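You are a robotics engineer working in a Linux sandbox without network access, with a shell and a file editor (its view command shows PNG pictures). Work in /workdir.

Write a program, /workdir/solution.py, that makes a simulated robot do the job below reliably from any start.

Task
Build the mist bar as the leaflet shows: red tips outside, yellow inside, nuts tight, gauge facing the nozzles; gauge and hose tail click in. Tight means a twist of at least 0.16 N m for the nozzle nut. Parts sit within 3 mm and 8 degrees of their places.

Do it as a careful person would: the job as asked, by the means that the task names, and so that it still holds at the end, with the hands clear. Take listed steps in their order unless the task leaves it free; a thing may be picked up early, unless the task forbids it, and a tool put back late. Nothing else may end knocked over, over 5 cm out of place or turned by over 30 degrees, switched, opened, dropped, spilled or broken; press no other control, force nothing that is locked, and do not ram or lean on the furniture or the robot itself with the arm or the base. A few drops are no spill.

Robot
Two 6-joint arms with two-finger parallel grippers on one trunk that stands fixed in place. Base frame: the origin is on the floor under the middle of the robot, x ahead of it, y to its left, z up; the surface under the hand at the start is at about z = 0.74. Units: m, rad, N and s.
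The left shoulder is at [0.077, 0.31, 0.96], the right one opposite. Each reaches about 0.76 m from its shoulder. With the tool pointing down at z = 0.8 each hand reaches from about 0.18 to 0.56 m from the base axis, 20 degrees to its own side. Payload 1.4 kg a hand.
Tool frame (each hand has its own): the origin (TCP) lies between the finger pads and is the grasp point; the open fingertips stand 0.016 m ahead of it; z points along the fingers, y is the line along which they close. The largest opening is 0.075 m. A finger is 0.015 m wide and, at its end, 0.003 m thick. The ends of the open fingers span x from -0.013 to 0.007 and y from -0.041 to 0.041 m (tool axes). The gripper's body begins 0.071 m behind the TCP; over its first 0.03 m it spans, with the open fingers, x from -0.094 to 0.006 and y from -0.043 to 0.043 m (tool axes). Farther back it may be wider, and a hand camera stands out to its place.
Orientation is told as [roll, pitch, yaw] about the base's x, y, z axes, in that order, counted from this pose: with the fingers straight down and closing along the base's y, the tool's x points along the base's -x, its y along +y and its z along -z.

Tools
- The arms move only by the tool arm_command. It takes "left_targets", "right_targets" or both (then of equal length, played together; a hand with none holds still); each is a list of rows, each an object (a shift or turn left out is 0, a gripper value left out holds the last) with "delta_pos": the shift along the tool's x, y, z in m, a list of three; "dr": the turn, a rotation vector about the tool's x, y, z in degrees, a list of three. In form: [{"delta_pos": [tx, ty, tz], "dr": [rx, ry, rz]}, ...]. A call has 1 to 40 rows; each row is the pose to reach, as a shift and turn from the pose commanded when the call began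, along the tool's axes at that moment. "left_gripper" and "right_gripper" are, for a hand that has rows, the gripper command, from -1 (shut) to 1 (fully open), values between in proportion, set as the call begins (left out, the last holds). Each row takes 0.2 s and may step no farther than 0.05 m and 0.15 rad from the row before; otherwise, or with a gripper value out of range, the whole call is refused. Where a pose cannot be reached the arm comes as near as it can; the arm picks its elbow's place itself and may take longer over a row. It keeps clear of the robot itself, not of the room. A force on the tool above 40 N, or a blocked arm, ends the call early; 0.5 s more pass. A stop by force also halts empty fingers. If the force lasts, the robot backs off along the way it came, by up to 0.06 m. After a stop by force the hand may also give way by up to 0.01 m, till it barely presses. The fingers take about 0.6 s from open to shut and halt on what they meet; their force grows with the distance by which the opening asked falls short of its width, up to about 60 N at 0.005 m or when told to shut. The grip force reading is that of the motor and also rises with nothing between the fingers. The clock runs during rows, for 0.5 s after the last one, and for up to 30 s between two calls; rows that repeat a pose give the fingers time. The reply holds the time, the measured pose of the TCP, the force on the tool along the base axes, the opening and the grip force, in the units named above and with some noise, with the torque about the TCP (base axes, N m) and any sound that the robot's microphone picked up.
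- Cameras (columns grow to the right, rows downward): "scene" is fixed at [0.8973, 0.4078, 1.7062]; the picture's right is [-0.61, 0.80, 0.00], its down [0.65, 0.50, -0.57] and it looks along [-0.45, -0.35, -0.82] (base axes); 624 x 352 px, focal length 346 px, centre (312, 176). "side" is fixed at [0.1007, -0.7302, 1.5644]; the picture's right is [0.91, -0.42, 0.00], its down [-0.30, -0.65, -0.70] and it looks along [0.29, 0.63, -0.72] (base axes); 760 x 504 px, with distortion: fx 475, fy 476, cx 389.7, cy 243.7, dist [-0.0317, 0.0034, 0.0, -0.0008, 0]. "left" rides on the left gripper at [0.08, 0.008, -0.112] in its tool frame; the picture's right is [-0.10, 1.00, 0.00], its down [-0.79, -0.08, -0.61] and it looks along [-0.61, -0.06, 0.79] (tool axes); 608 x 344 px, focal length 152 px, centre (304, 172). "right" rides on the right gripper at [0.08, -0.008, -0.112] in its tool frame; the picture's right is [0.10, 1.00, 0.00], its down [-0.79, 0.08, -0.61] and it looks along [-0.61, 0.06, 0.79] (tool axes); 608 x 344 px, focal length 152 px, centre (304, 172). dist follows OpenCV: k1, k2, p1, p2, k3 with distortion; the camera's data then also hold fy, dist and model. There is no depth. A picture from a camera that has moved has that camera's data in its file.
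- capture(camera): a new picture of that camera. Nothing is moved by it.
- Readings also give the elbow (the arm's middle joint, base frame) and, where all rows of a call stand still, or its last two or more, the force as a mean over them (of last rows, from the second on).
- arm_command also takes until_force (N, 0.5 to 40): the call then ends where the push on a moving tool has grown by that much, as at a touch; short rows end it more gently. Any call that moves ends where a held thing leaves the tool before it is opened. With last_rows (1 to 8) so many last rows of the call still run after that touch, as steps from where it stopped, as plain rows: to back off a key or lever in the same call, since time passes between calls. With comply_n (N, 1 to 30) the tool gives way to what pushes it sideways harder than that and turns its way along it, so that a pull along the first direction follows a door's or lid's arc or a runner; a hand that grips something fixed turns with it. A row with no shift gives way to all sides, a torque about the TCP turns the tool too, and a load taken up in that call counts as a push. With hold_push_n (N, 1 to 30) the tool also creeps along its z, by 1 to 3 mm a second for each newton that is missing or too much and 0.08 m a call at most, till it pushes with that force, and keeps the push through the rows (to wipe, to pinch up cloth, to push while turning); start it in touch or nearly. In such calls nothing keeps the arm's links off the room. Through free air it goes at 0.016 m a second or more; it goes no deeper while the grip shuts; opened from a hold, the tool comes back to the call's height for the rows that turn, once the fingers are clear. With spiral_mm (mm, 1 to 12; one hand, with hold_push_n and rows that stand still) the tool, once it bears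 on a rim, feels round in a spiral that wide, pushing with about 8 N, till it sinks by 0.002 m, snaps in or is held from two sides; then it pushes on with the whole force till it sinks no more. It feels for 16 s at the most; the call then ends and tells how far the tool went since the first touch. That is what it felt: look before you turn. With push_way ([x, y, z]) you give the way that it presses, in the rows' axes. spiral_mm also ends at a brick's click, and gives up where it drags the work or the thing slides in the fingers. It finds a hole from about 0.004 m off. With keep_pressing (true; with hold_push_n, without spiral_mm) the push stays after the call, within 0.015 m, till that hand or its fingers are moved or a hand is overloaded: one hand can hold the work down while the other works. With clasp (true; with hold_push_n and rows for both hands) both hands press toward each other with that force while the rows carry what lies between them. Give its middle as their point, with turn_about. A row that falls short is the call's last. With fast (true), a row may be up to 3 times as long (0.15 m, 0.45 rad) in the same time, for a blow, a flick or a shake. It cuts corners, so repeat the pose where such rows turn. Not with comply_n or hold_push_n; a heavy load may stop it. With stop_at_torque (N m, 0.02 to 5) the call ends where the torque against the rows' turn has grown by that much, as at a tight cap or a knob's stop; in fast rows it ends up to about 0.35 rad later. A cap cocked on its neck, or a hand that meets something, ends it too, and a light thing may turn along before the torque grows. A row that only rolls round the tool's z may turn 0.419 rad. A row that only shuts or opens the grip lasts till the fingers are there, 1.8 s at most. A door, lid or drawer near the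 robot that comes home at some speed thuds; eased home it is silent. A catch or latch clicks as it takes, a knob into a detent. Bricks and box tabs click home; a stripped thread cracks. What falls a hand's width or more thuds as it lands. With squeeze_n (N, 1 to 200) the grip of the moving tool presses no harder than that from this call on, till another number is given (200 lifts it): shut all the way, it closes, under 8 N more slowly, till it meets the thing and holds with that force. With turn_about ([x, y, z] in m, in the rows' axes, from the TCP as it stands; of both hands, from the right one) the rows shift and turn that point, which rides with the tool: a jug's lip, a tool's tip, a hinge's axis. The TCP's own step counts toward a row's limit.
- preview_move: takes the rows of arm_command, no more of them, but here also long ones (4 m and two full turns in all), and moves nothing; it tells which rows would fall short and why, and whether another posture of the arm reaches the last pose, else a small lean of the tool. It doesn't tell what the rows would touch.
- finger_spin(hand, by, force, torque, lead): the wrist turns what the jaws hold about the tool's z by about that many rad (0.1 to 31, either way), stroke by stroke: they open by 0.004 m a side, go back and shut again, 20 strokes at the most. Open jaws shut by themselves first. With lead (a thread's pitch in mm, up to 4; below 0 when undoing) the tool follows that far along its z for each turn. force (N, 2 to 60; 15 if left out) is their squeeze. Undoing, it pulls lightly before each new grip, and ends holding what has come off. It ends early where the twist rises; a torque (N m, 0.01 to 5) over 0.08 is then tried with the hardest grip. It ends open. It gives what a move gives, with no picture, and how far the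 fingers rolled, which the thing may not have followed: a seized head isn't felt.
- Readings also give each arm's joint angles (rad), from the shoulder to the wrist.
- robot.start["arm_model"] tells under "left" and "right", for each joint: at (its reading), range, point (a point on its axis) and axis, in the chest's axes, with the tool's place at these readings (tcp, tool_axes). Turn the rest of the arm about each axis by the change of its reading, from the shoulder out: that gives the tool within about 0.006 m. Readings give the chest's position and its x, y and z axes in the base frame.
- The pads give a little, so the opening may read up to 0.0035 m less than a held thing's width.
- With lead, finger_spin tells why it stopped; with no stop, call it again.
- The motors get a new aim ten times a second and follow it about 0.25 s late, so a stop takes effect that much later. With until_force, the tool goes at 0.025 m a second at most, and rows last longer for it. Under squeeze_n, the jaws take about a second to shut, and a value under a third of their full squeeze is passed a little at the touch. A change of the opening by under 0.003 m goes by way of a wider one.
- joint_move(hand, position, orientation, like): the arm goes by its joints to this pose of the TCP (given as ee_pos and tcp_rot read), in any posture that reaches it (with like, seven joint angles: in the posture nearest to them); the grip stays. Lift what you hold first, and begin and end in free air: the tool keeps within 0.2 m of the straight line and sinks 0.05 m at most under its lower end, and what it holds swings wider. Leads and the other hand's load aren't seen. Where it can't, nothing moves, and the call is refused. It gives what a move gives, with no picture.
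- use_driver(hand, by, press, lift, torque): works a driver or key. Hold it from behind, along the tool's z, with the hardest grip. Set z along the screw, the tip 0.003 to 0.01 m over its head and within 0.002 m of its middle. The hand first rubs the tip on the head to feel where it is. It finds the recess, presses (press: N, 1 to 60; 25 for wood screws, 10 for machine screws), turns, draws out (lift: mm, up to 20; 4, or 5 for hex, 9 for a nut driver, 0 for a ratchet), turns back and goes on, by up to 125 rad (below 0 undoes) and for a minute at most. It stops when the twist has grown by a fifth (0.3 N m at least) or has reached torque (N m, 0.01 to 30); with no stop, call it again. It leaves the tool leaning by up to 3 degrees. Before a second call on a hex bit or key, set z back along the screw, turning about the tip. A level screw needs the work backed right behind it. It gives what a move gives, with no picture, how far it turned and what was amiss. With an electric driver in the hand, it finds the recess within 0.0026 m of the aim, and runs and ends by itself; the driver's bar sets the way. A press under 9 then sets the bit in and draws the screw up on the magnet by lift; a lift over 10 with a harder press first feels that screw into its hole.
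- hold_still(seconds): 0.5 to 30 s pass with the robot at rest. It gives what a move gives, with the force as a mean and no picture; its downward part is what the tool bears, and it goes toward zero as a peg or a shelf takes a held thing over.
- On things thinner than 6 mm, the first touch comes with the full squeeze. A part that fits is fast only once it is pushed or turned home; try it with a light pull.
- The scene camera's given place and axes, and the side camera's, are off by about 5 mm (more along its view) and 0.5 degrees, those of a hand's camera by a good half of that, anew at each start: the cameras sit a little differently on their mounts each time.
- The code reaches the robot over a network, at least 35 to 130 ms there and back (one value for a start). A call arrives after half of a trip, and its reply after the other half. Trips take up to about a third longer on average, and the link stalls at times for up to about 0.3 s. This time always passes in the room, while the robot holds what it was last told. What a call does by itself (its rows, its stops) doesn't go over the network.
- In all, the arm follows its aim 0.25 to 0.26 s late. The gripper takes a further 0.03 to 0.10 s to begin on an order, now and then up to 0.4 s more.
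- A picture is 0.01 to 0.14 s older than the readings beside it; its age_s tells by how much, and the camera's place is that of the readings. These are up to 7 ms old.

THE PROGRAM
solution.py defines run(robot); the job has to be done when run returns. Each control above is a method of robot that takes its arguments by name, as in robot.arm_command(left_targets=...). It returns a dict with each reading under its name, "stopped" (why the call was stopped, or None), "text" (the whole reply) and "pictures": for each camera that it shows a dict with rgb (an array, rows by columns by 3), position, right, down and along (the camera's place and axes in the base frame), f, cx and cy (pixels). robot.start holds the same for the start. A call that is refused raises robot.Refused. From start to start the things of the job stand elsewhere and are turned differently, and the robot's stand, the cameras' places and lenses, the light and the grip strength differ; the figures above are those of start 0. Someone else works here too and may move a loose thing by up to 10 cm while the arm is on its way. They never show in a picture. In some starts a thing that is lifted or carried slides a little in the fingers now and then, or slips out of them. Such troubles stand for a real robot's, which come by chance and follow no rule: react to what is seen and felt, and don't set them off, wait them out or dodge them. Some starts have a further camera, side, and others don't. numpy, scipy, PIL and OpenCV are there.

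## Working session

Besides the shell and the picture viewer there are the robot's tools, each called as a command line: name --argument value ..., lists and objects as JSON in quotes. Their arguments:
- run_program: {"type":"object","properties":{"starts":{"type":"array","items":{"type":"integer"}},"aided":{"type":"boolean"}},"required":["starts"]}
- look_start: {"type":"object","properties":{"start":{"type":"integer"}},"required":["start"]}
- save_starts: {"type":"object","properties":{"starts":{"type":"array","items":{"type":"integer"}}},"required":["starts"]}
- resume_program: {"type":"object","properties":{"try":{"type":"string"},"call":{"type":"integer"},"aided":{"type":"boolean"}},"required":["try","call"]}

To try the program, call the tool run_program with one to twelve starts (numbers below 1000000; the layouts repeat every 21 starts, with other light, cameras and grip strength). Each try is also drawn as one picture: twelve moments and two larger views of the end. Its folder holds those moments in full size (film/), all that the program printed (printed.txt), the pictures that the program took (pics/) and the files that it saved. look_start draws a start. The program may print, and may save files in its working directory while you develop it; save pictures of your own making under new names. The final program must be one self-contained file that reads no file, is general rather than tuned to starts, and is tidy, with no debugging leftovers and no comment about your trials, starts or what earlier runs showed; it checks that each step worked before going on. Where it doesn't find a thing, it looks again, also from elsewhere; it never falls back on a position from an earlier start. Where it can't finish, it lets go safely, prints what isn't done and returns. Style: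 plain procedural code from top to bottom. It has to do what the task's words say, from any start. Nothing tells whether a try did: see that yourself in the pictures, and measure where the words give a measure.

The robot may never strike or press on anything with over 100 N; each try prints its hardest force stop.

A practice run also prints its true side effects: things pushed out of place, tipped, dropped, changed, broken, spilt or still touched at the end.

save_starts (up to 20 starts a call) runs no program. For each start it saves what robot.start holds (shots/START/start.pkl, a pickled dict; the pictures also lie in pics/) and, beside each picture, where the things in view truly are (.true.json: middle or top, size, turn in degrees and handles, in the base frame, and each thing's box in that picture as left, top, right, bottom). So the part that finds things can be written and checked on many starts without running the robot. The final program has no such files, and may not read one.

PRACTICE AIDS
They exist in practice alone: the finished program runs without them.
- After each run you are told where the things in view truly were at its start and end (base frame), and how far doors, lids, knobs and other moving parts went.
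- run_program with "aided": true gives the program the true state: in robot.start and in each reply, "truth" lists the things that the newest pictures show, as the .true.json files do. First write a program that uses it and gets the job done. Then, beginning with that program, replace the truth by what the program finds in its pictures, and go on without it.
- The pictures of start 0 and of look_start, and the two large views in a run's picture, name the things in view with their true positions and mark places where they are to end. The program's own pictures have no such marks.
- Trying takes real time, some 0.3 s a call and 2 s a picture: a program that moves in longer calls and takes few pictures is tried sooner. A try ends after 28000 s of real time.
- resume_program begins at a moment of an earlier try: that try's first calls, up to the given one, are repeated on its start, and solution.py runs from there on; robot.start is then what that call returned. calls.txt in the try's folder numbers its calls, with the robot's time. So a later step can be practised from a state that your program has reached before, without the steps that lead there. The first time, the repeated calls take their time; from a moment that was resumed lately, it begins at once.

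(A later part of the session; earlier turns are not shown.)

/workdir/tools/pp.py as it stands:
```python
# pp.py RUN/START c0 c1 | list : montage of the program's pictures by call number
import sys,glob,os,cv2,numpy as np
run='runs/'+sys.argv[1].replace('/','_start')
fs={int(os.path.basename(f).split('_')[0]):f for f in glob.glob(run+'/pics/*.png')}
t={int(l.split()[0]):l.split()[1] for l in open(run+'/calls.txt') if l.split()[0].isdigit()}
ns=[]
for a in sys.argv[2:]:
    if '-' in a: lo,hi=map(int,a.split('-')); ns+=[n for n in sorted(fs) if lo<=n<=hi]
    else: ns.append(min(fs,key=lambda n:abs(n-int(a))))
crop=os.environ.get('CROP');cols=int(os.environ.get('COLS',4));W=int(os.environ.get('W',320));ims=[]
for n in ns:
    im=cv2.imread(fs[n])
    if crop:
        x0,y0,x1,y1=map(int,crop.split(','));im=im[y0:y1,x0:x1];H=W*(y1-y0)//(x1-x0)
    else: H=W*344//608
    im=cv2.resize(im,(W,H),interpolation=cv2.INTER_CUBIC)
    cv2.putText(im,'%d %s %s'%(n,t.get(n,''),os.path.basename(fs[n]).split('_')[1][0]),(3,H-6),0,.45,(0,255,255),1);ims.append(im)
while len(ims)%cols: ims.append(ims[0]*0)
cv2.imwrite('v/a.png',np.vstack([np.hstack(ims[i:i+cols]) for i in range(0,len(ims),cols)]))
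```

run_program --starts '[220,221,222,223,224,225,226,227,228,229]' --aided false

```text
start 220: the program ran to its end; ended at 2440 s after 1157 calls; force stops 0; side effects: none; picture: runs/043_start220/film.png
truly, at the start (base frame, m): mist bar manifold middle [0.581, 0.036, 0.775], turned -89.0 degrees; nozzle strainer middle [0.441, 0.149, 0.755], turned 66.0 degrees; red spray tip middle [0.516, 0.191, 0.749], turned -155.0 degrees; nozzle strainer middle [0.444, 0.08, 0.755], turned 11.0 degrees; yellow spray tip middle [0.513, 0.527, 0.749], turned -19.0 degrees; nozzle strainer middle [0.482, 0.088, 0.755], turned 3.0 degrees; yellow spray tip middle [0.642, 0.405, 0.757], turned -154.0 degrees; nozzle strainer middle [0.665, 0.275, 0.763], turned 78.0 degrees; red spray tip middle [0.385, 0.287, 0.749], turned -18.0 degrees; nozzle nut middle [0.698, 0.162, 0.751], turned 126.0 degrees; nozzle nut middle [0.514, -0.423, 0.751], turned 65.0 degrees; nozzle nut middle [0.396, -0.06, 0.751], turned 169.0 degrees; nozzle nut middle [0.376, -0.322, 0.751], turned -82.0 degrees; pressure gauge middle [0.408, 0.463, 0.779], turned 49.0 degrees; hose tail middle [0.546, -0.329, 0.776], turned 19.0 degrees; white parts board middle [0.557, 0.335, 0.75], turned -90.0 degrees
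truly, at the end (base frame, m): mist bar manifold middle [0.581, 0.036, 0.775], turned -89.0 degrees; red spray tip middle [0.561, -0.051, 0.824], turned -92.0 degrees; yellow spray tip middle [0.559, 0.064, 0.824], turned -39.0 degrees; yellow spray tip middle [0.56, 0.006, 0.824], turned 169.0 degrees; red spray tip middle [0.559, 0.122, 0.824], turned -39.0 degrees; nozzle nut middle [0.558, 0.122, 0.814], turned 125.0 degrees; nozzle nut middle [0.561, -0.052, 0.814], turned 68.0 degrees; nozzle nut middle [0.559, 0.064, 0.814], turned 179.0 degrees; nozzle nut middle [0.56, 0.006, 0.814], turned -138.0 degrees; pressure gauge middle [0.627, 0.094, 0.826], turned -89.0 degrees; hose tail middle [0.628, -0.022, 0.814], turned 49.0 degrees; white parts board middle [0.557, 0.335, 0.75], turned -90.0 degrees; white fittings board middle [0.555, -0.248, 0.749], turned -90.0 degrees

start 221: the program ran to its end; ended at 2042 s after 960 calls; force stops 0; side effects: none; picture: runs/043_start221/film.png
truly, at the start (base frame, m): mist bar manifold middle [0.517, 0.195, 0.775], turned -90.0 degrees; nozzle strainer middle [0.65, 0.475, 0.763], turned -52.0 degrees; red spray tip middle [0.56, 0.497, 0.757], turned 10.0 degrees; nozzle strainer middle [0.33, 0.207, 0.755], turned 103.0 degrees; yellow spray tip middle [0.507, 0.397, 0.757], turned 5.0 degrees; nozzle strainer middle [0.438, 0.658, 0.755], turned 119.0 degrees; yellow spray tip middle [0.422, 0.252, 0.749], turned -8.0 degrees; nozzle strainer middle [0.372, 0.343, 0.747], turned -75.0 degrees; red spray tip middle [0.398, 0.155, 0.749], turned 112.0 degrees; nozzle nut middle [0.436, -0.213, 0.759], turned 131.0 degrees; nozzle nut middle [0.648, 0.239, 0.751], turned 158.0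 degrees; nozzle nut middle [0.391, 0.197, 0.751], turned -1.0 degrees; nozzle nut middle [0.646, -0.115, 0.759], turned -7.0 degrees; pressure gauge middle [0.402, 0.573, 0.787], turned -95.0 degrees; hose tail middle [0.597, -0.095, 0.776], turned 52.0 degrees; white fittings board middle [0.525, -0.116, 0.749], turned -86.0 degrees
truly, at the end (base frame, m): mist bar manifold middle [0.516, 0.194, 0.775], turned -90.0 degrees; nozzle strainer middle [0.495, 0.224, 0.804], turned -81.0 degrees; red spray tip middle [0.495, 0.281, 0.824], turned -14.0 degrees; nozzle strainer middle [0.495, 0.108, 0.804], turned 105.0 degrees; yellow spray tip middle [0.495, 0.224, 0.824], turned 4.0 degrees; nozzle strainer middle [0.494, 0.281, 0.803], turned 66.0 degrees; yellow spray tip middle [0.495, 0.165, 0.824], turned -31.0 degrees; nozzle strainer middle [0.495, 0.165, 0.804], turned -32.0 degrees; red spray tip middle [0.496, 0.108, 0.824], turned 127.0 degrees; nozzle nut middle [0.495, 0.107, 0.814], turned 122.0 degrees; nozzle nut middle [0.494, 0.281, 0.814], turned 99.0 degrees; nozzle nut middle [0.495, 0.223, 0.814], turned 25.0 degrees; pressure gauge middle [0.562, 0.253, 0.826], turned -90.0 degrees; hose tail middle [0.563, 0.137, 0.814], turned 90.0 degrees; white parts board middle [0.52, 0.475, 0.75], turned -89.0 degrees

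start 222: the program ran to its end; ended at 2399 s after 1201 calls; force stops 0; side effects: none; picture: runs/043_start222/film.png
truly, at the start (base frame, m): mist bar manifold middle [0.589, -0.008, 0.775], turned 6.0 degrees; nozzle strainer middle [0.495, 0.358, 0.763], turned -31.0 degrees; red spray tip middle [0.485, 0.433, 0.749], turned -70.0 degrees; nozzle strainer middle [0.705, 0.185, 0.755], turned -66.0 degrees; yellow spray tip middle [0.394, 0.107, 0.749], turned -76.0 degrees; nozzle strainer middle [0.601, 0.112, 0.763], turned -47.0 degrees; yellow spray tip middle [0.537, 0.34, 0.757], turned 92.0 degrees; nozzle strainer middle [0.587, 0.294, 0.763], turned -157.0 degrees; red spray tip middle [0.491, -0.144, 0.749], turned 49.0 degrees; nozzle nut middle [0.428, -0.029, 0.751], turned 176.0 degrees; nozzle nut middle [0.562, -0.304, 0.759], turned 127.0 degrees; nozzle nut middle [0.403, -0.324, 0.751], turned -83.0 degrees; nozzle nut middle [0.518, -0.551, 0.751], turned -178.0 degrees; pressure gauge middle [0.789, 0.249, 0.779], turned -25.0 degrees; hose tail middle [0.423, -0.142, 0.768], turned 37.0 degrees; white fittings board middle [0.585, -0.315, 0.749], turned -90.0 degrees
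truly, at the end (base frame, m): mist bar manifold middle [0.589, -0.009, 0.775], turned 6.0 degrees; nozzle strainer middle [0.677, -0.02, 0.804], turned -68.0 degrees; red spray tip middle [0.678, -0.02, 0.824], turned -118.0 degrees; nozzle strainer middle [0.563, -0.033, 0.804], turned -77.0 degrees; yellow spray tip middle [0.563, -0.033, 0.824], turned -97.0 degrees; nozzle strainer middle [0.506, -0.04, 0.803], turned -69.0 degrees; yellow spray tip middle [0.62, -0.027, 0.824], turned 79.0 degrees; nozzle strainer middle [0.62, -0.027, 0.804], turned 179.0 degrees; red spray tip middle [0.505, -0.039, 0.824], turned 56.0 degrees; nozzle nut middle [0.678, -0.021, 0.814], turned 98.0 degrees; nozzle nut middle [0.62, -0.027, 0.814], turned 126.0 degrees; nozzle nut middle [0.563, -0.033, 0.814], turned -83.0 degrees; nozzle nut middle [0.505, -0.04, 0.814], turned 154.0 degrees; pressure gauge middle [0.526, 0.031, 0.826], turned 6.0 degrees; hose tail middle [0.642, 0.044, 0.814], turned 81.0 degrees; white fittings board middle [0.585, -0.315, 0.749], turned -90.0 degrees

start 223: the program ran to its end; ended at 1903 s after 958 calls; force stops 0; side effects: none; picture: runs/043_start223/film.png
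truly, at the start (base frame, m): mist bar manifold middle [0.543, 0.195, 0.775], turned 81.0 degrees; nozzle strainer middle [0.634, 0.449, 0.763], turned 111.0 degrees; red spray tip middle [0.625, 0.57, 0.757], turned 11.0 degrees; nozzle strainer middle [0.661, 0.299, 0.755], turned 33.0 degrees; yellow spray tip middle [0.41, 0.272, 0.749], turned 11.0 degrees; nozzle strainer middle [0.538, 0.461, 0.763], turned -74.0 degrees; yellow spray tip middle [0.667, 0.153, 0.749], turned 122.0 degrees; nozzle strainer middle [0.517, 0.382, 0.763], turned -110.0 degrees; red spray tip middle [0.356, 0.454, 0.749], turned -77.0 degrees; nozzle nut middle [0.358, 0.133, 0.751], turned -172.0 degrees; nozzle nut middle [0.42, 0.106, 0.751], turned -152.0 degrees; nozzle nut middle [0.405, -0.255, 0.751], turned -142.0 degrees; nozzle nut middle [0.488, -0.291, 0.751], turned -86.0 degrees; pressure gauge middle [0.447, 0.675, 0.779], turned -164.0 degrees; hose tail middle [0.497, -0.158, 0.776], turned -32.0 degrees; white fittings board middle [0.517, -0.088, 0.749], turned -91.0 degrees
truly, at the end (base frame, m): mist bar manifold middle [0.543, 0.195, 0.775], turned 81.0 degrees; nozzle strainer middle [0.568, 0.22, 0.804], turned 79.0 degrees; red spray tip middle [0.577, 0.277, 0.824], turned -18.0 degrees; nozzle strainer middle [0.55, 0.106, 0.804], turned 7.0 degrees; yellow spray tip middle [0.568, 0.22, 0.824], turned -3.0 degrees; nozzle strainer middle [0.577, 0.277, 0.803], turned -97.0 degrees; yellow spray tip middle [0.559, 0.163, 0.824], turned 131.0 degrees; nozzle strainer middle [0.559, 0.163, 0.804], turned -133.0 degrees; red spray tip middle [0.55, 0.106, 0.824], turned -118.0 degrees; nozzle nut middle [0.577, 0.278, 0.814], turned 109.0 degrees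; nozzle nut middle [0.568, 0.22, 0.814], turned -156.0 degrees; nozzle nut middle [0.559, 0.163, 0.814], turned -165.0 degrees; nozzle nut middle [0.551, 0.106, 0.814], turned -50.0 degrees; pressure gauge middle [0.488, 0.145, 0.826], turned 81.0 degrees; hose tail middle [0.506, 0.259, 0.814], turned 12.0 degrees; white parts board middle [0.508, 0.508, 0.75], turned -91.0 degrees

start 224: the program ran to its end; ended at 2554 s after 1184 calls; force stops 0; side effects: none; picture: runs/043_start224/film.png
truly, at the start (base frame, m): mist bar manifold middle [0.625, -0.002, 0.775], turned 101.0 degrees; nozzle strainer middle [0.616, 0.449, 0.755], turned 122.0 degrees; red spray tip middle [0.552, 0.235, 0.757], turned -147.0 degrees; nozzle strainer middle [0.489, -0.003, 0.755], turned 31.0 degrees; yellow spray tip middle [0.424, -0.066, 0.749], turned -169.0 degrees; nozzle strainer middle [0.395, 0.274, 0.755], turned 178.0 degrees; yellow spray tip middle [0.476, 0.332, 0.757], turned -88.0 degrees; nozzle strainer middle [0.627, 0.377, 0.763], turned -85.0 degrees; red spray tip middle [0.703, 0.158, 0.757], turned 141.0 degrees; nozzle nut middle [0.401, -0.402, 0.751], turned -179.0 degrees; nozzle nut middle [0.561, -0.35, 0.759], turned -88.0 degrees; nozzle nut middle [0.402, -0.355, 0.751], turned 74.0 degrees; nozzle nut middle [0.493, -0.09, 0.751], turned -63.0 degrees; pressure gauge middle [0.422, 0.449, 0.779], turned -44.0 degrees; hose tail middle [0.69, -0.25, 0.776], turned 20.0 degrees; white fittings board middle [0.576, -0.31, 0.749], turned -92.0 degrees
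truly, at the end (base frame, m): mist bar manifold middle [0.622, -0.004, 0.775], turned 100.0 degrees; nozzle strainer middle [0.627, 0.084, 0.804], turned 73.0 degrees; red spray tip middle [0.627, 0.085, 0.824], turned 177.0 degrees; nozzle strainer middle [0.657, -0.086, 0.804], turned 12.0 degrees; yellow spray tip middle [0.647, -0.029, 0.824], turned -175.0 degrees; nozzle strainer middle [0.647, -0.029, 0.804], turned 128.0 degrees; yellow spray tip middle [0.637, 0.028, 0.824], turned -79.0 degrees; nozzle strainer middle [0.637, 0.028, 0.804], turned -113.0 degrees; red spray tip middle [0.657, -0.086, 0.824], turned 90.0 degrees; nozzle nut middle [0.658, -0.086, 0.814], turned 155.0 degrees; nozzle nut middle [0.637, 0.028, 0.814], turned -125.0 degrees; nozzle nut middle [0.648, -0.029, 0.814], turned 90.0 degrees; nozzle nut middle [0.627, 0.085, 0.814], turned -96.0 degrees; pressure gauge middle [0.586, -0.07, 0.826], turned 100.0 degrees; hose tail middle [0.565, 0.044, 0.814], turned 52.0 degrees; white fittings board middle [0.576, -0.31, 0.749], turned -92.0 degrees

start 225: the program ran to its end; ended at 2020 s after 946 calls; force stops 0; side effects: none; picture: runs/043_start225/film.png
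truly, at the start (base frame, m): mist bar manifold middle [0.581, 0.016, 0.775], turned -88.0 degrees; nozzle strainer middle [0.594, 0.37, 0.763], turned -104.0 degrees; red spray tip middle [0.413, 0.319, 0.757], turned -157.0 degrees; nozzle strainer middle [0.418, 0.454, 0.755], turned -61.0 degrees; yellow spray tip middle [0.587, 0.286, 0.757], turned 8.0 degrees; nozzle strainer middle [0.424, 0.403, 0.763], turned 162.0 degrees; yellow spray tip middle [0.548, 0.316, 0.757], turned 139.0 degrees; nozzle strainer middle [0.696, 0.013, 0.755], turned -155.0 degrees; red spray tip middle [0.437, -0.01, 0.749], turned 43.0 degrees; nozzle nut middle [0.467, -0.074, 0.751], turned -125.0 degrees; nozzle nut middle [0.389, -0.393, 0.751], turned 54.0 degrees; nozzle nut middle [0.501, -0.459, 0.751], turned -130.0 degrees; nozzle nut middle [0.438, -0.171, 0.759], turned -129.0 degrees; pressure gauge middle [0.641, 0.347, 0.787], turned -121.0 degrees; hose tail middle [0.598, -0.19, 0.776], turned -120.0 degrees; white fittings board middle [0.557, -0.295, 0.749], turned -90.0 degrees
truly, at the end (base frame, m): mist bar manifold middle [0.58, 0.015, 0.775], turned -87.0 degrees; nozzle strainer middle [0.561, -0.014, 0.804], turned -115.0 degrees; red spray tip middle [0.555, 0.101, 0.824], turned -176.0 degrees; nozzle strainer middle [0.555, 0.101, 0.804], turned -88.0 degrees; yellow spray tip middle [0.561, -0.014, 0.824], turned -19.0 degrees; nozzle strainer middle [0.558, 0.043, 0.804], turned 127.0 degrees; yellow spray tip middle [0.558, 0.043, 0.824], turned 114.0 degrees; nozzle strainer middle [0.563, -0.072, 0.804], turned 178.0 degrees; red spray tip middle [0.563, -0.072, 0.824], turned 31.0 degrees; nozzle nut middle [0.555, 0.101, 0.814],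 turned -90.0 degrees; nozzle nut middle [0.561, -0.015, 0.814], turned 85.0 degrees; nozzle nut middle [0.563, -0.073, 0.814], turned -138.0 degrees; nozzle nut middle [0.558, 0.043, 0.814], turned -61.0 degrees; pressure gauge middle [0.624, 0.076, 0.826], turned -88.0 degrees; hose tail middle [0.63, -0.04, 0.814], turned -117.0 degrees; white parts board middle [0.539, 0.284, 0.75], turned -89.0 degrees

start 226: the program ran to its end; ended at 2220 s after 1082 calls; force stops 0; side effects: none; picture: runs/043_start226/film.png
truly, at the start (base frame, m): mist bar manifold middle [0.519, -0.106, 0.775], turned 89.0 degrees; nozzle strainer middle [0.694, 0.221, 0.755], turned 18.0 degrees; red spray tip middle [0.399, 0.17, 0.757], turned 103.0 degrees; nozzle strainer middle [0.611, 0.245, 0.763], turned 138.0 degrees; yellow spray tip middle [0.757, 0.126, 0.749], turned 23.0 degrees; nozzle strainer middle [0.35, -0.119, 0.755], turned 175.0 degrees; yellow spray tip middle [0.337, 0.198, 0.749], turned -76.0 degrees; nozzle strainer middle [0.744, 0.18, 0.755], turned -74.0 degrees; red spray tip middle [0.534, 0.111, 0.757], turned 30.0 degrees; nozzle nut middle [0.539, -0.313, 0.759], turned 92.0 degrees; nozzle nut middle [0.418, -0.244, 0.755], turned -176.0 degrees; nozzle nut middle [0.414, -0.548, 0.751], turned 137.0 degrees; nozzle nut middle [0.49, -0.303, 0.759], turned -165.0 degrees; pressure gauge middle [0.599, 0.065, 0.787], turned 128.0 degrees; hose tail middle [0.34, -0.322, 0.768], turned 147.0 degrees; white parts board middle [0.507, 0.185, 0.75], turned -90.0 degrees
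truly, at the end (base frame, m): mist bar manifold middle [0.52, -0.106, 0.775], turned 89.0 degrees; nozzle strainer middle [0.541, -0.078, 0.804], turned -1.0 degrees; red spray tip middle [0.543, -0.019, 0.824], turned 86.0 degrees; nozzle strainer middle [0.543, -0.019, 0.804], turned 108.0 degrees; yellow spray tip middle [0.54, -0.135, 0.824], turned 5.0 degrees; nozzle strainer middle [0.538, -0.193, 0.804], turned 144.0 degrees; yellow spray tip middle [0.542, -0.078, 0.824], turned -64.0 degrees; nozzle strainer middle [0.54, -0.135, 0.804], turned -96.0 degrees; red spray tip middle [0.538, -0.193, 0.824], turned 6.0 degrees; nozzle nut middle [0.54, -0.135, 0.814], turned 77.0 degrees; nozzle nut middle [0.543, -0.019, 0.814], turned 103.0 degrees; nozzle nut middle [0.539, -0.193, 0.814], turned 163.0 degrees; nozzle nut middle [0.542, -0.077, 0.814], turned 157.0 degrees; pressure gauge middle [0.471, -0.162, 0.826], turned 89.0 degrees; hose tail middle [0.474, -0.047, 0.814], turned -177.0 degrees; white fittings board middle [0.522, -0.387, 0.749], turned -91.0 degrees

start 227: the program ran to its end; ended at 2230 s after 1104 calls; force stops 0; side effects: none; picture: runs/043_start227/film.png
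truly, at the start (base frame, m): mist bar manifold middle [0.463, -0.219, 0.775], turned 161.0 degrees; nozzle strainer middle [0.534, -0.038, 0.763], turned -42.0 degrees; red spray tip middle [0.348, 0.183, 0.749], turned -130.0 degrees; nozzle strainer middle [0.345, -0.085, 0.755], turned -5.0 degrees; yellow spray tip middle [0.425, -0.064, 0.749], turned 149.0 degrees; nozzle strainer middle [0.686, 0.028, 0.755], turned -137.0 degrees; yellow spray tip middle [0.37, 0.273, 0.749], turned -133.0 degrees; nozzle strainer middle [0.505, 0.086, 0.763], turned 126.0 degrees; red spray tip middle [0.625, 0.176, 0.757], turned 161.0 degrees; nozzle nut middle [0.434, -0.375, 0.759], turned -39.0 degrees; nozzle nut middle [0.356, -0.573, 0.751], turned -15.0 degrees; nozzle nut middle [0.605, -0.555, 0.759], turned -134.0 degrees; nozzle nut middle [0.559, -0.383, 0.759], turned -28.0 degrees; pressure gauge middle [0.583, 0.011, 0.787], turned -92.0 degrees; hose tail middle [0.331, -0.421, 0.768], turned 137.0 degrees; white parts board middle [0.507, 0.085, 0.75], turned -90.0 degrees
truly, at the end (base frame, m): mist bar manifold middle [0.463, -0.219, 0.775], turned 160.0 degrees; nozzle strainer middle [0.498, -0.209, 0.803], turned -61.0 degrees; red spray tip middle [0.388, -0.169, 0.824], turned 172.0 degrees; nozzle strainer middle [0.552, -0.228, 0.804], turned 96.0 degrees; yellow spray tip middle [0.498, -0.209, 0.824], turned 119.0 degrees; nozzle strainer middle [0.443, -0.19, 0.804], turned -170.0 degrees; yellow spray tip middle [0.443, -0.19, 0.824], turned -155.0 degrees; nozzle strainer middle [0.389, -0.169, 0.804], turned 75.0 degrees; red spray tip middle [0.552, -0.228, 0.824], turned 96.0 degrees; nozzle nut middle [0.388, -0.17, 0.814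], turned -23.0 degrees; nozzle nut middle [0.552, -0.228, 0.814], turned 33.0 degrees; nozzle nut middle [0.498, -0.209, 0.814], turned 139.0 degrees; nozzle nut middle [0.443, -0.189, 0.814], turned -13.0 degrees; pressure gauge middle [0.502, -0.282, 0.826], turned 161.0 degrees; hose tail middle [0.393, -0.243, 0.814], turned -175.0 degrees; white fittings board middle [0.538, -0.49, 0.749], turned -89.0 degrees

start 228: the program ran to its end; ended at 2218 s after 1078 calls; force stops 0; side effects: none; picture: runs/043_start228/film.png
truly, at the start (base frame, m): mist bar manifold middle [0.528, 0.125, 0.775], turned 89.0 degrees; nozzle strainer middle [0.405, 0.196, 0.755], turned -95.0 degrees; red spray tip middle [0.617, 0.352, 0.747], turned 107.0 degrees; nozzle strainer middle [0.634, 0.542, 0.755], turned 49.0 degrees; yellow spray tip middle [0.291, 0.533, 0.749], turned 51.0 degrees; nozzle strainer middle [0.492, 0.397, 0.763], turned 134.0 degrees; yellow spray tip middle [0.642, 0.399, 0.749], turned 32.0 degrees; nozzle strainer middle [0.403, 0.248, 0.755], turned 78.0 degrees; red spray tip middle [0.499, 0.637, 0.749], turned -86.0 degrees; nozzle nut middle [0.295, -0.164, 0.751], turned -169.0 degrees; nozzle nut middle [0.328, 0.074, 0.751], turned -1.0 degrees; nozzle nut middle [0.568, -0.093, 0.759], turned 98.0 degrees; nozzle nut middle [0.469, -0.29, 0.759], turned 149.0 degrees; pressure gauge middle [0.344, 0.309, 0.787], turned -77.0 degrees; hose tail middle [0.331, 0.189, 0.768], turned 10.0 degrees; white fittings board middle [0.482, -0.164, 0.749], turned -91.0 degrees
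truly, at the end (base frame, m): mist bar manifold middle [0.524, 0.124, 0.775], turned 88.0 degrees; nozzle strainer middle [0.542, 0.037, 0.804], turned -130.0 degrees; red spray tip middle [0.542, 0.037, 0.824], turned 125.0 degrees; nozzle strainer middle [0.548, 0.21, 0.804], turned 12.0 degrees; yellow spray tip middle [0.546, 0.152, 0.824], turned -4.0 degrees; nozzle strainer middle [0.546, 0.153, 0.804], turned 109.0 degrees; yellow spray tip middle [0.544, 0.095, 0.824], turned -11.0 degrees; nozzle strainer middle [0.544, 0.095, 0.804], turned 67.0 degrees; red spray tip middle [0.548, 0.21, 0.824], turned -139.0 degrees; nozzle nut middle [0.544, 0.095, 0.814], turned -82.0 degrees; nozzle nut middle [0.549, 0.211, 0.814], turned -40.0 degrees; nozzle nut middle [0.547, 0.153, 0.814], turned 98.0 degrees; nozzle nut middle [0.542, 0.037, 0.814], turned 126.0 degrees; pressure gauge middle [0.475, 0.068, 0.826], turned 88.0 degrees; hose tail middle [0.48, 0.184, 0.814], turned 22.0 degrees; white parts board middle [0.457, 0.435, 0.75], turned -90.0 degrees

start 229: the program ran to its end; ended at 1848 s after 863 calls; force stops 0; side effects: none; picture: runs/043_start229/film.png
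truly, at the start (base frame, m): mist bar manifold middle [0.524, 0.103, 0.775], turned -91.0 degrees; nozzle strainer middle [0.341, 0.252, 0.755], turned 83.0 degrees; red spray tip middle [0.58, 0.479, 0.757], turned 117.0 degrees; nozzle strainer middle [0.681, 0.372, 0.755], turned 133.0 degrees; yellow spray tip middle [0.455, 0.458, 0.757], turned 48.0 degrees; nozzle strainer middle [0.54, 0.612, 0.755], turned -133.0 degrees; yellow spray tip middle [0.461, 0.341, 0.757], turned 54.0 degrees; nozzle strainer middle [0.451, 0.563, 0.755], turned -158.0 degrees; red spray tip middle [0.367, 0.114, 0.749], turned -165.0 degrees; nozzle nut middle [0.563, -0.363, 0.751], turned 149.0 degrees; nozzle nut middle [0.473, -0.198, 0.759], turned -42.0 degrees; nozzle nut middle [0.644, 0.027, 0.751], turned -102.0 degrees; nozzle nut middle [0.61, -0.233, 0.759], turned -116.0 degrees; pressure gauge middle [0.403, 0.299, 0.787], turned -74.0 degrees; hose tail middle [0.418, 0.215, 0.768], turned 24.0 degrees; white fittings board middle [0.507, -0.195, 0.749], turned -90.0 degrees
truly, at the end (base frame, m): mist bar manifold middle [0.522, 0.102, 0.775], turned -90.0 degrees; nozzle strainer middle [0.5, 0.015, 0.804], turned 46.0 degrees; red spray tip middle [0.502, 0.188, 0.824], turned 86.0 degrees; nozzle strainer middle [0.501, 0.073, 0.804], turned 110.0 degrees; yellow spray tip middle [0.501, 0.131, 0.824], turned 12.0 degrees; nozzle strainer middle [0.502, 0.188, 0.804], turned -177.0 degrees; yellow spray tip middle [0.501, 0.073, 0.824], turned 18.0 degrees; nozzle strainer middle [0.501, 0.13, 0.804], turned 157.0 degrees; red spray tip middle [0.5, 0.015, 0.824], turned -165.0 degrees; nozzle nut middle [0.5, 0.015, 0.814], turned -169.0 degrees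; nozzle nut middle [0.501, 0.131, 0.814], turned 3.0 degrees; nozzle nut middle [0.502, 0.189, 0.814], turned -102.0 degrees; nozzle nut middle [0.501, 0.073, 0.814], turned -72.0 degrees; pressure gauge middle [0.57, 0.159, 0.826], turned -90.0 degrees; hose tail middle [0.569, 0.043, 0.814], turned 9.0 degrees; white parts board middle [0.507, 0.385, 0.75], turned -90.0 degrees
```

```bash
cd /workdir && cp solution.py /tmp/solution_043.py && cp -r src /tmp/src_043 && for s in 220 221 222 223 224 225 226 227 228 229; do echo "$s printed:[$(cat runs/043_start$s/printed.txt)] surveys: $(ls runs/043_start$s/pics/*_scene.png | sed 's/.*\///; s/_.*//' | sort -n | tr '\n' ' ') joint_moves: $(grep joint_move runs/043_start$s/calls.txt | tail -n +3 | awk '{printf "%s@%s ", $1,$2}')"; done; COLS=3 W=450 python tools/pp.py 043/221 $(ls runs/043_start221/pics/*.png | sed 's/.*\///; s/_.*//' | sort -n | tail -3); cp v/a.png v/b.png; ls runs/043_start220/film; python - <<'EOF'
import cv2,glob,numpy as np
a=cv2.imread('v/b.png');F=sorted(glob.glob('runs/043_start220/film/*.png'))
b=np.hstack([cv2.resize(cv2.imread(f),(450,254)) for f in F[3:5]+F[-1:]])
cv2.imwrite('v/a.png',np.vstack([a,b]))
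EOF
```

```text
220 printed:[] surveys: 000 050 1116  joint_moves: 
221 printed:[] surveys: 000 050 189  joint_moves: 
222 printed:[] surveys: 000 050 382  joint_moves: 
223 printed:[] surveys: 000 050  joint_moves: 
224 printed:[] surveys: 000 050  joint_moves: 
225 printed:[] surveys: 000 049  joint_moves: 
226 printed:[] surveys: 000 050  joint_moves: 
227 printed:[] surveys: 000 050 143  joint_moves: 
228 printed:[] surveys: 000 050 226  joint_moves: 
229 printed:[] surveys: 000 050  joint_moves: 
00_0s.png
01_64s.png
02_138s.png
03_256s.png
04_403s.png
05_565s.png
06_864s.png
07_1127s.png
08_1385s.png
09_1708s.png
10_2004s.png
11_2440s.png
```

View /workdir/v/a.png

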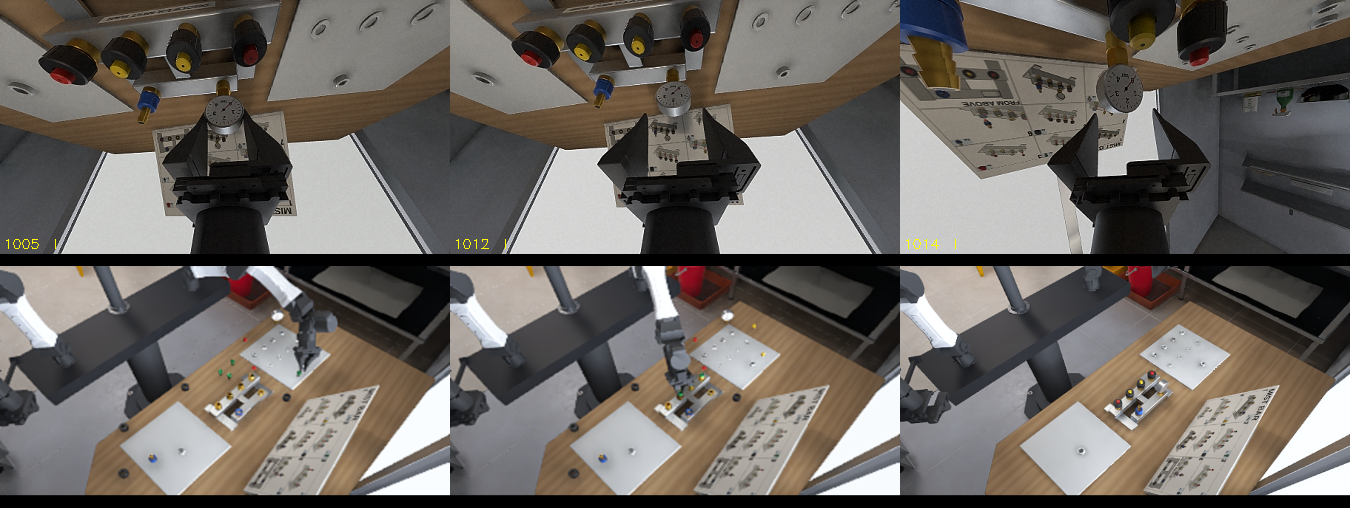

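```bash
cd /workdir && cat > tools/pre.py <<'EOF'
# pre.py RUN/START:scenepic ... : the pictures before a survey
import sys,glob,os,cv2,numpy as np
rows=[];K=int(os.environ.get('K',6));skip=int(os.environ.get('SKIP',16))
for a in sys.argv[1:]:
    run,n=a.split(':');fs={int(os.path.basename(f).split('_')[0]):f for f in glob.glob('runs/'+run.replace('/','_start')+'/pics/*.png')}
    N=[k for k in sorted(fs) if k<int(n)][-skip-K:-skip];ims=[]
    for k in N:
        im=cv2.resize(cv2.imread(fs[k])[0:230,174:434],(230,204));cv2.putText(im,'%s %d'%(run[-3:],k),(3,198),0,.45,(0,255,255),1);ims.append(im)
    rows.append(np.hstack(ims))
cv2.imwrite('v/a.png',np.vstack(rows))
EOF
python tools/pre.py 043/220:1116 043/221:189 043/222:382 043/227:143 043/228:226
```

```text
(no output)
```

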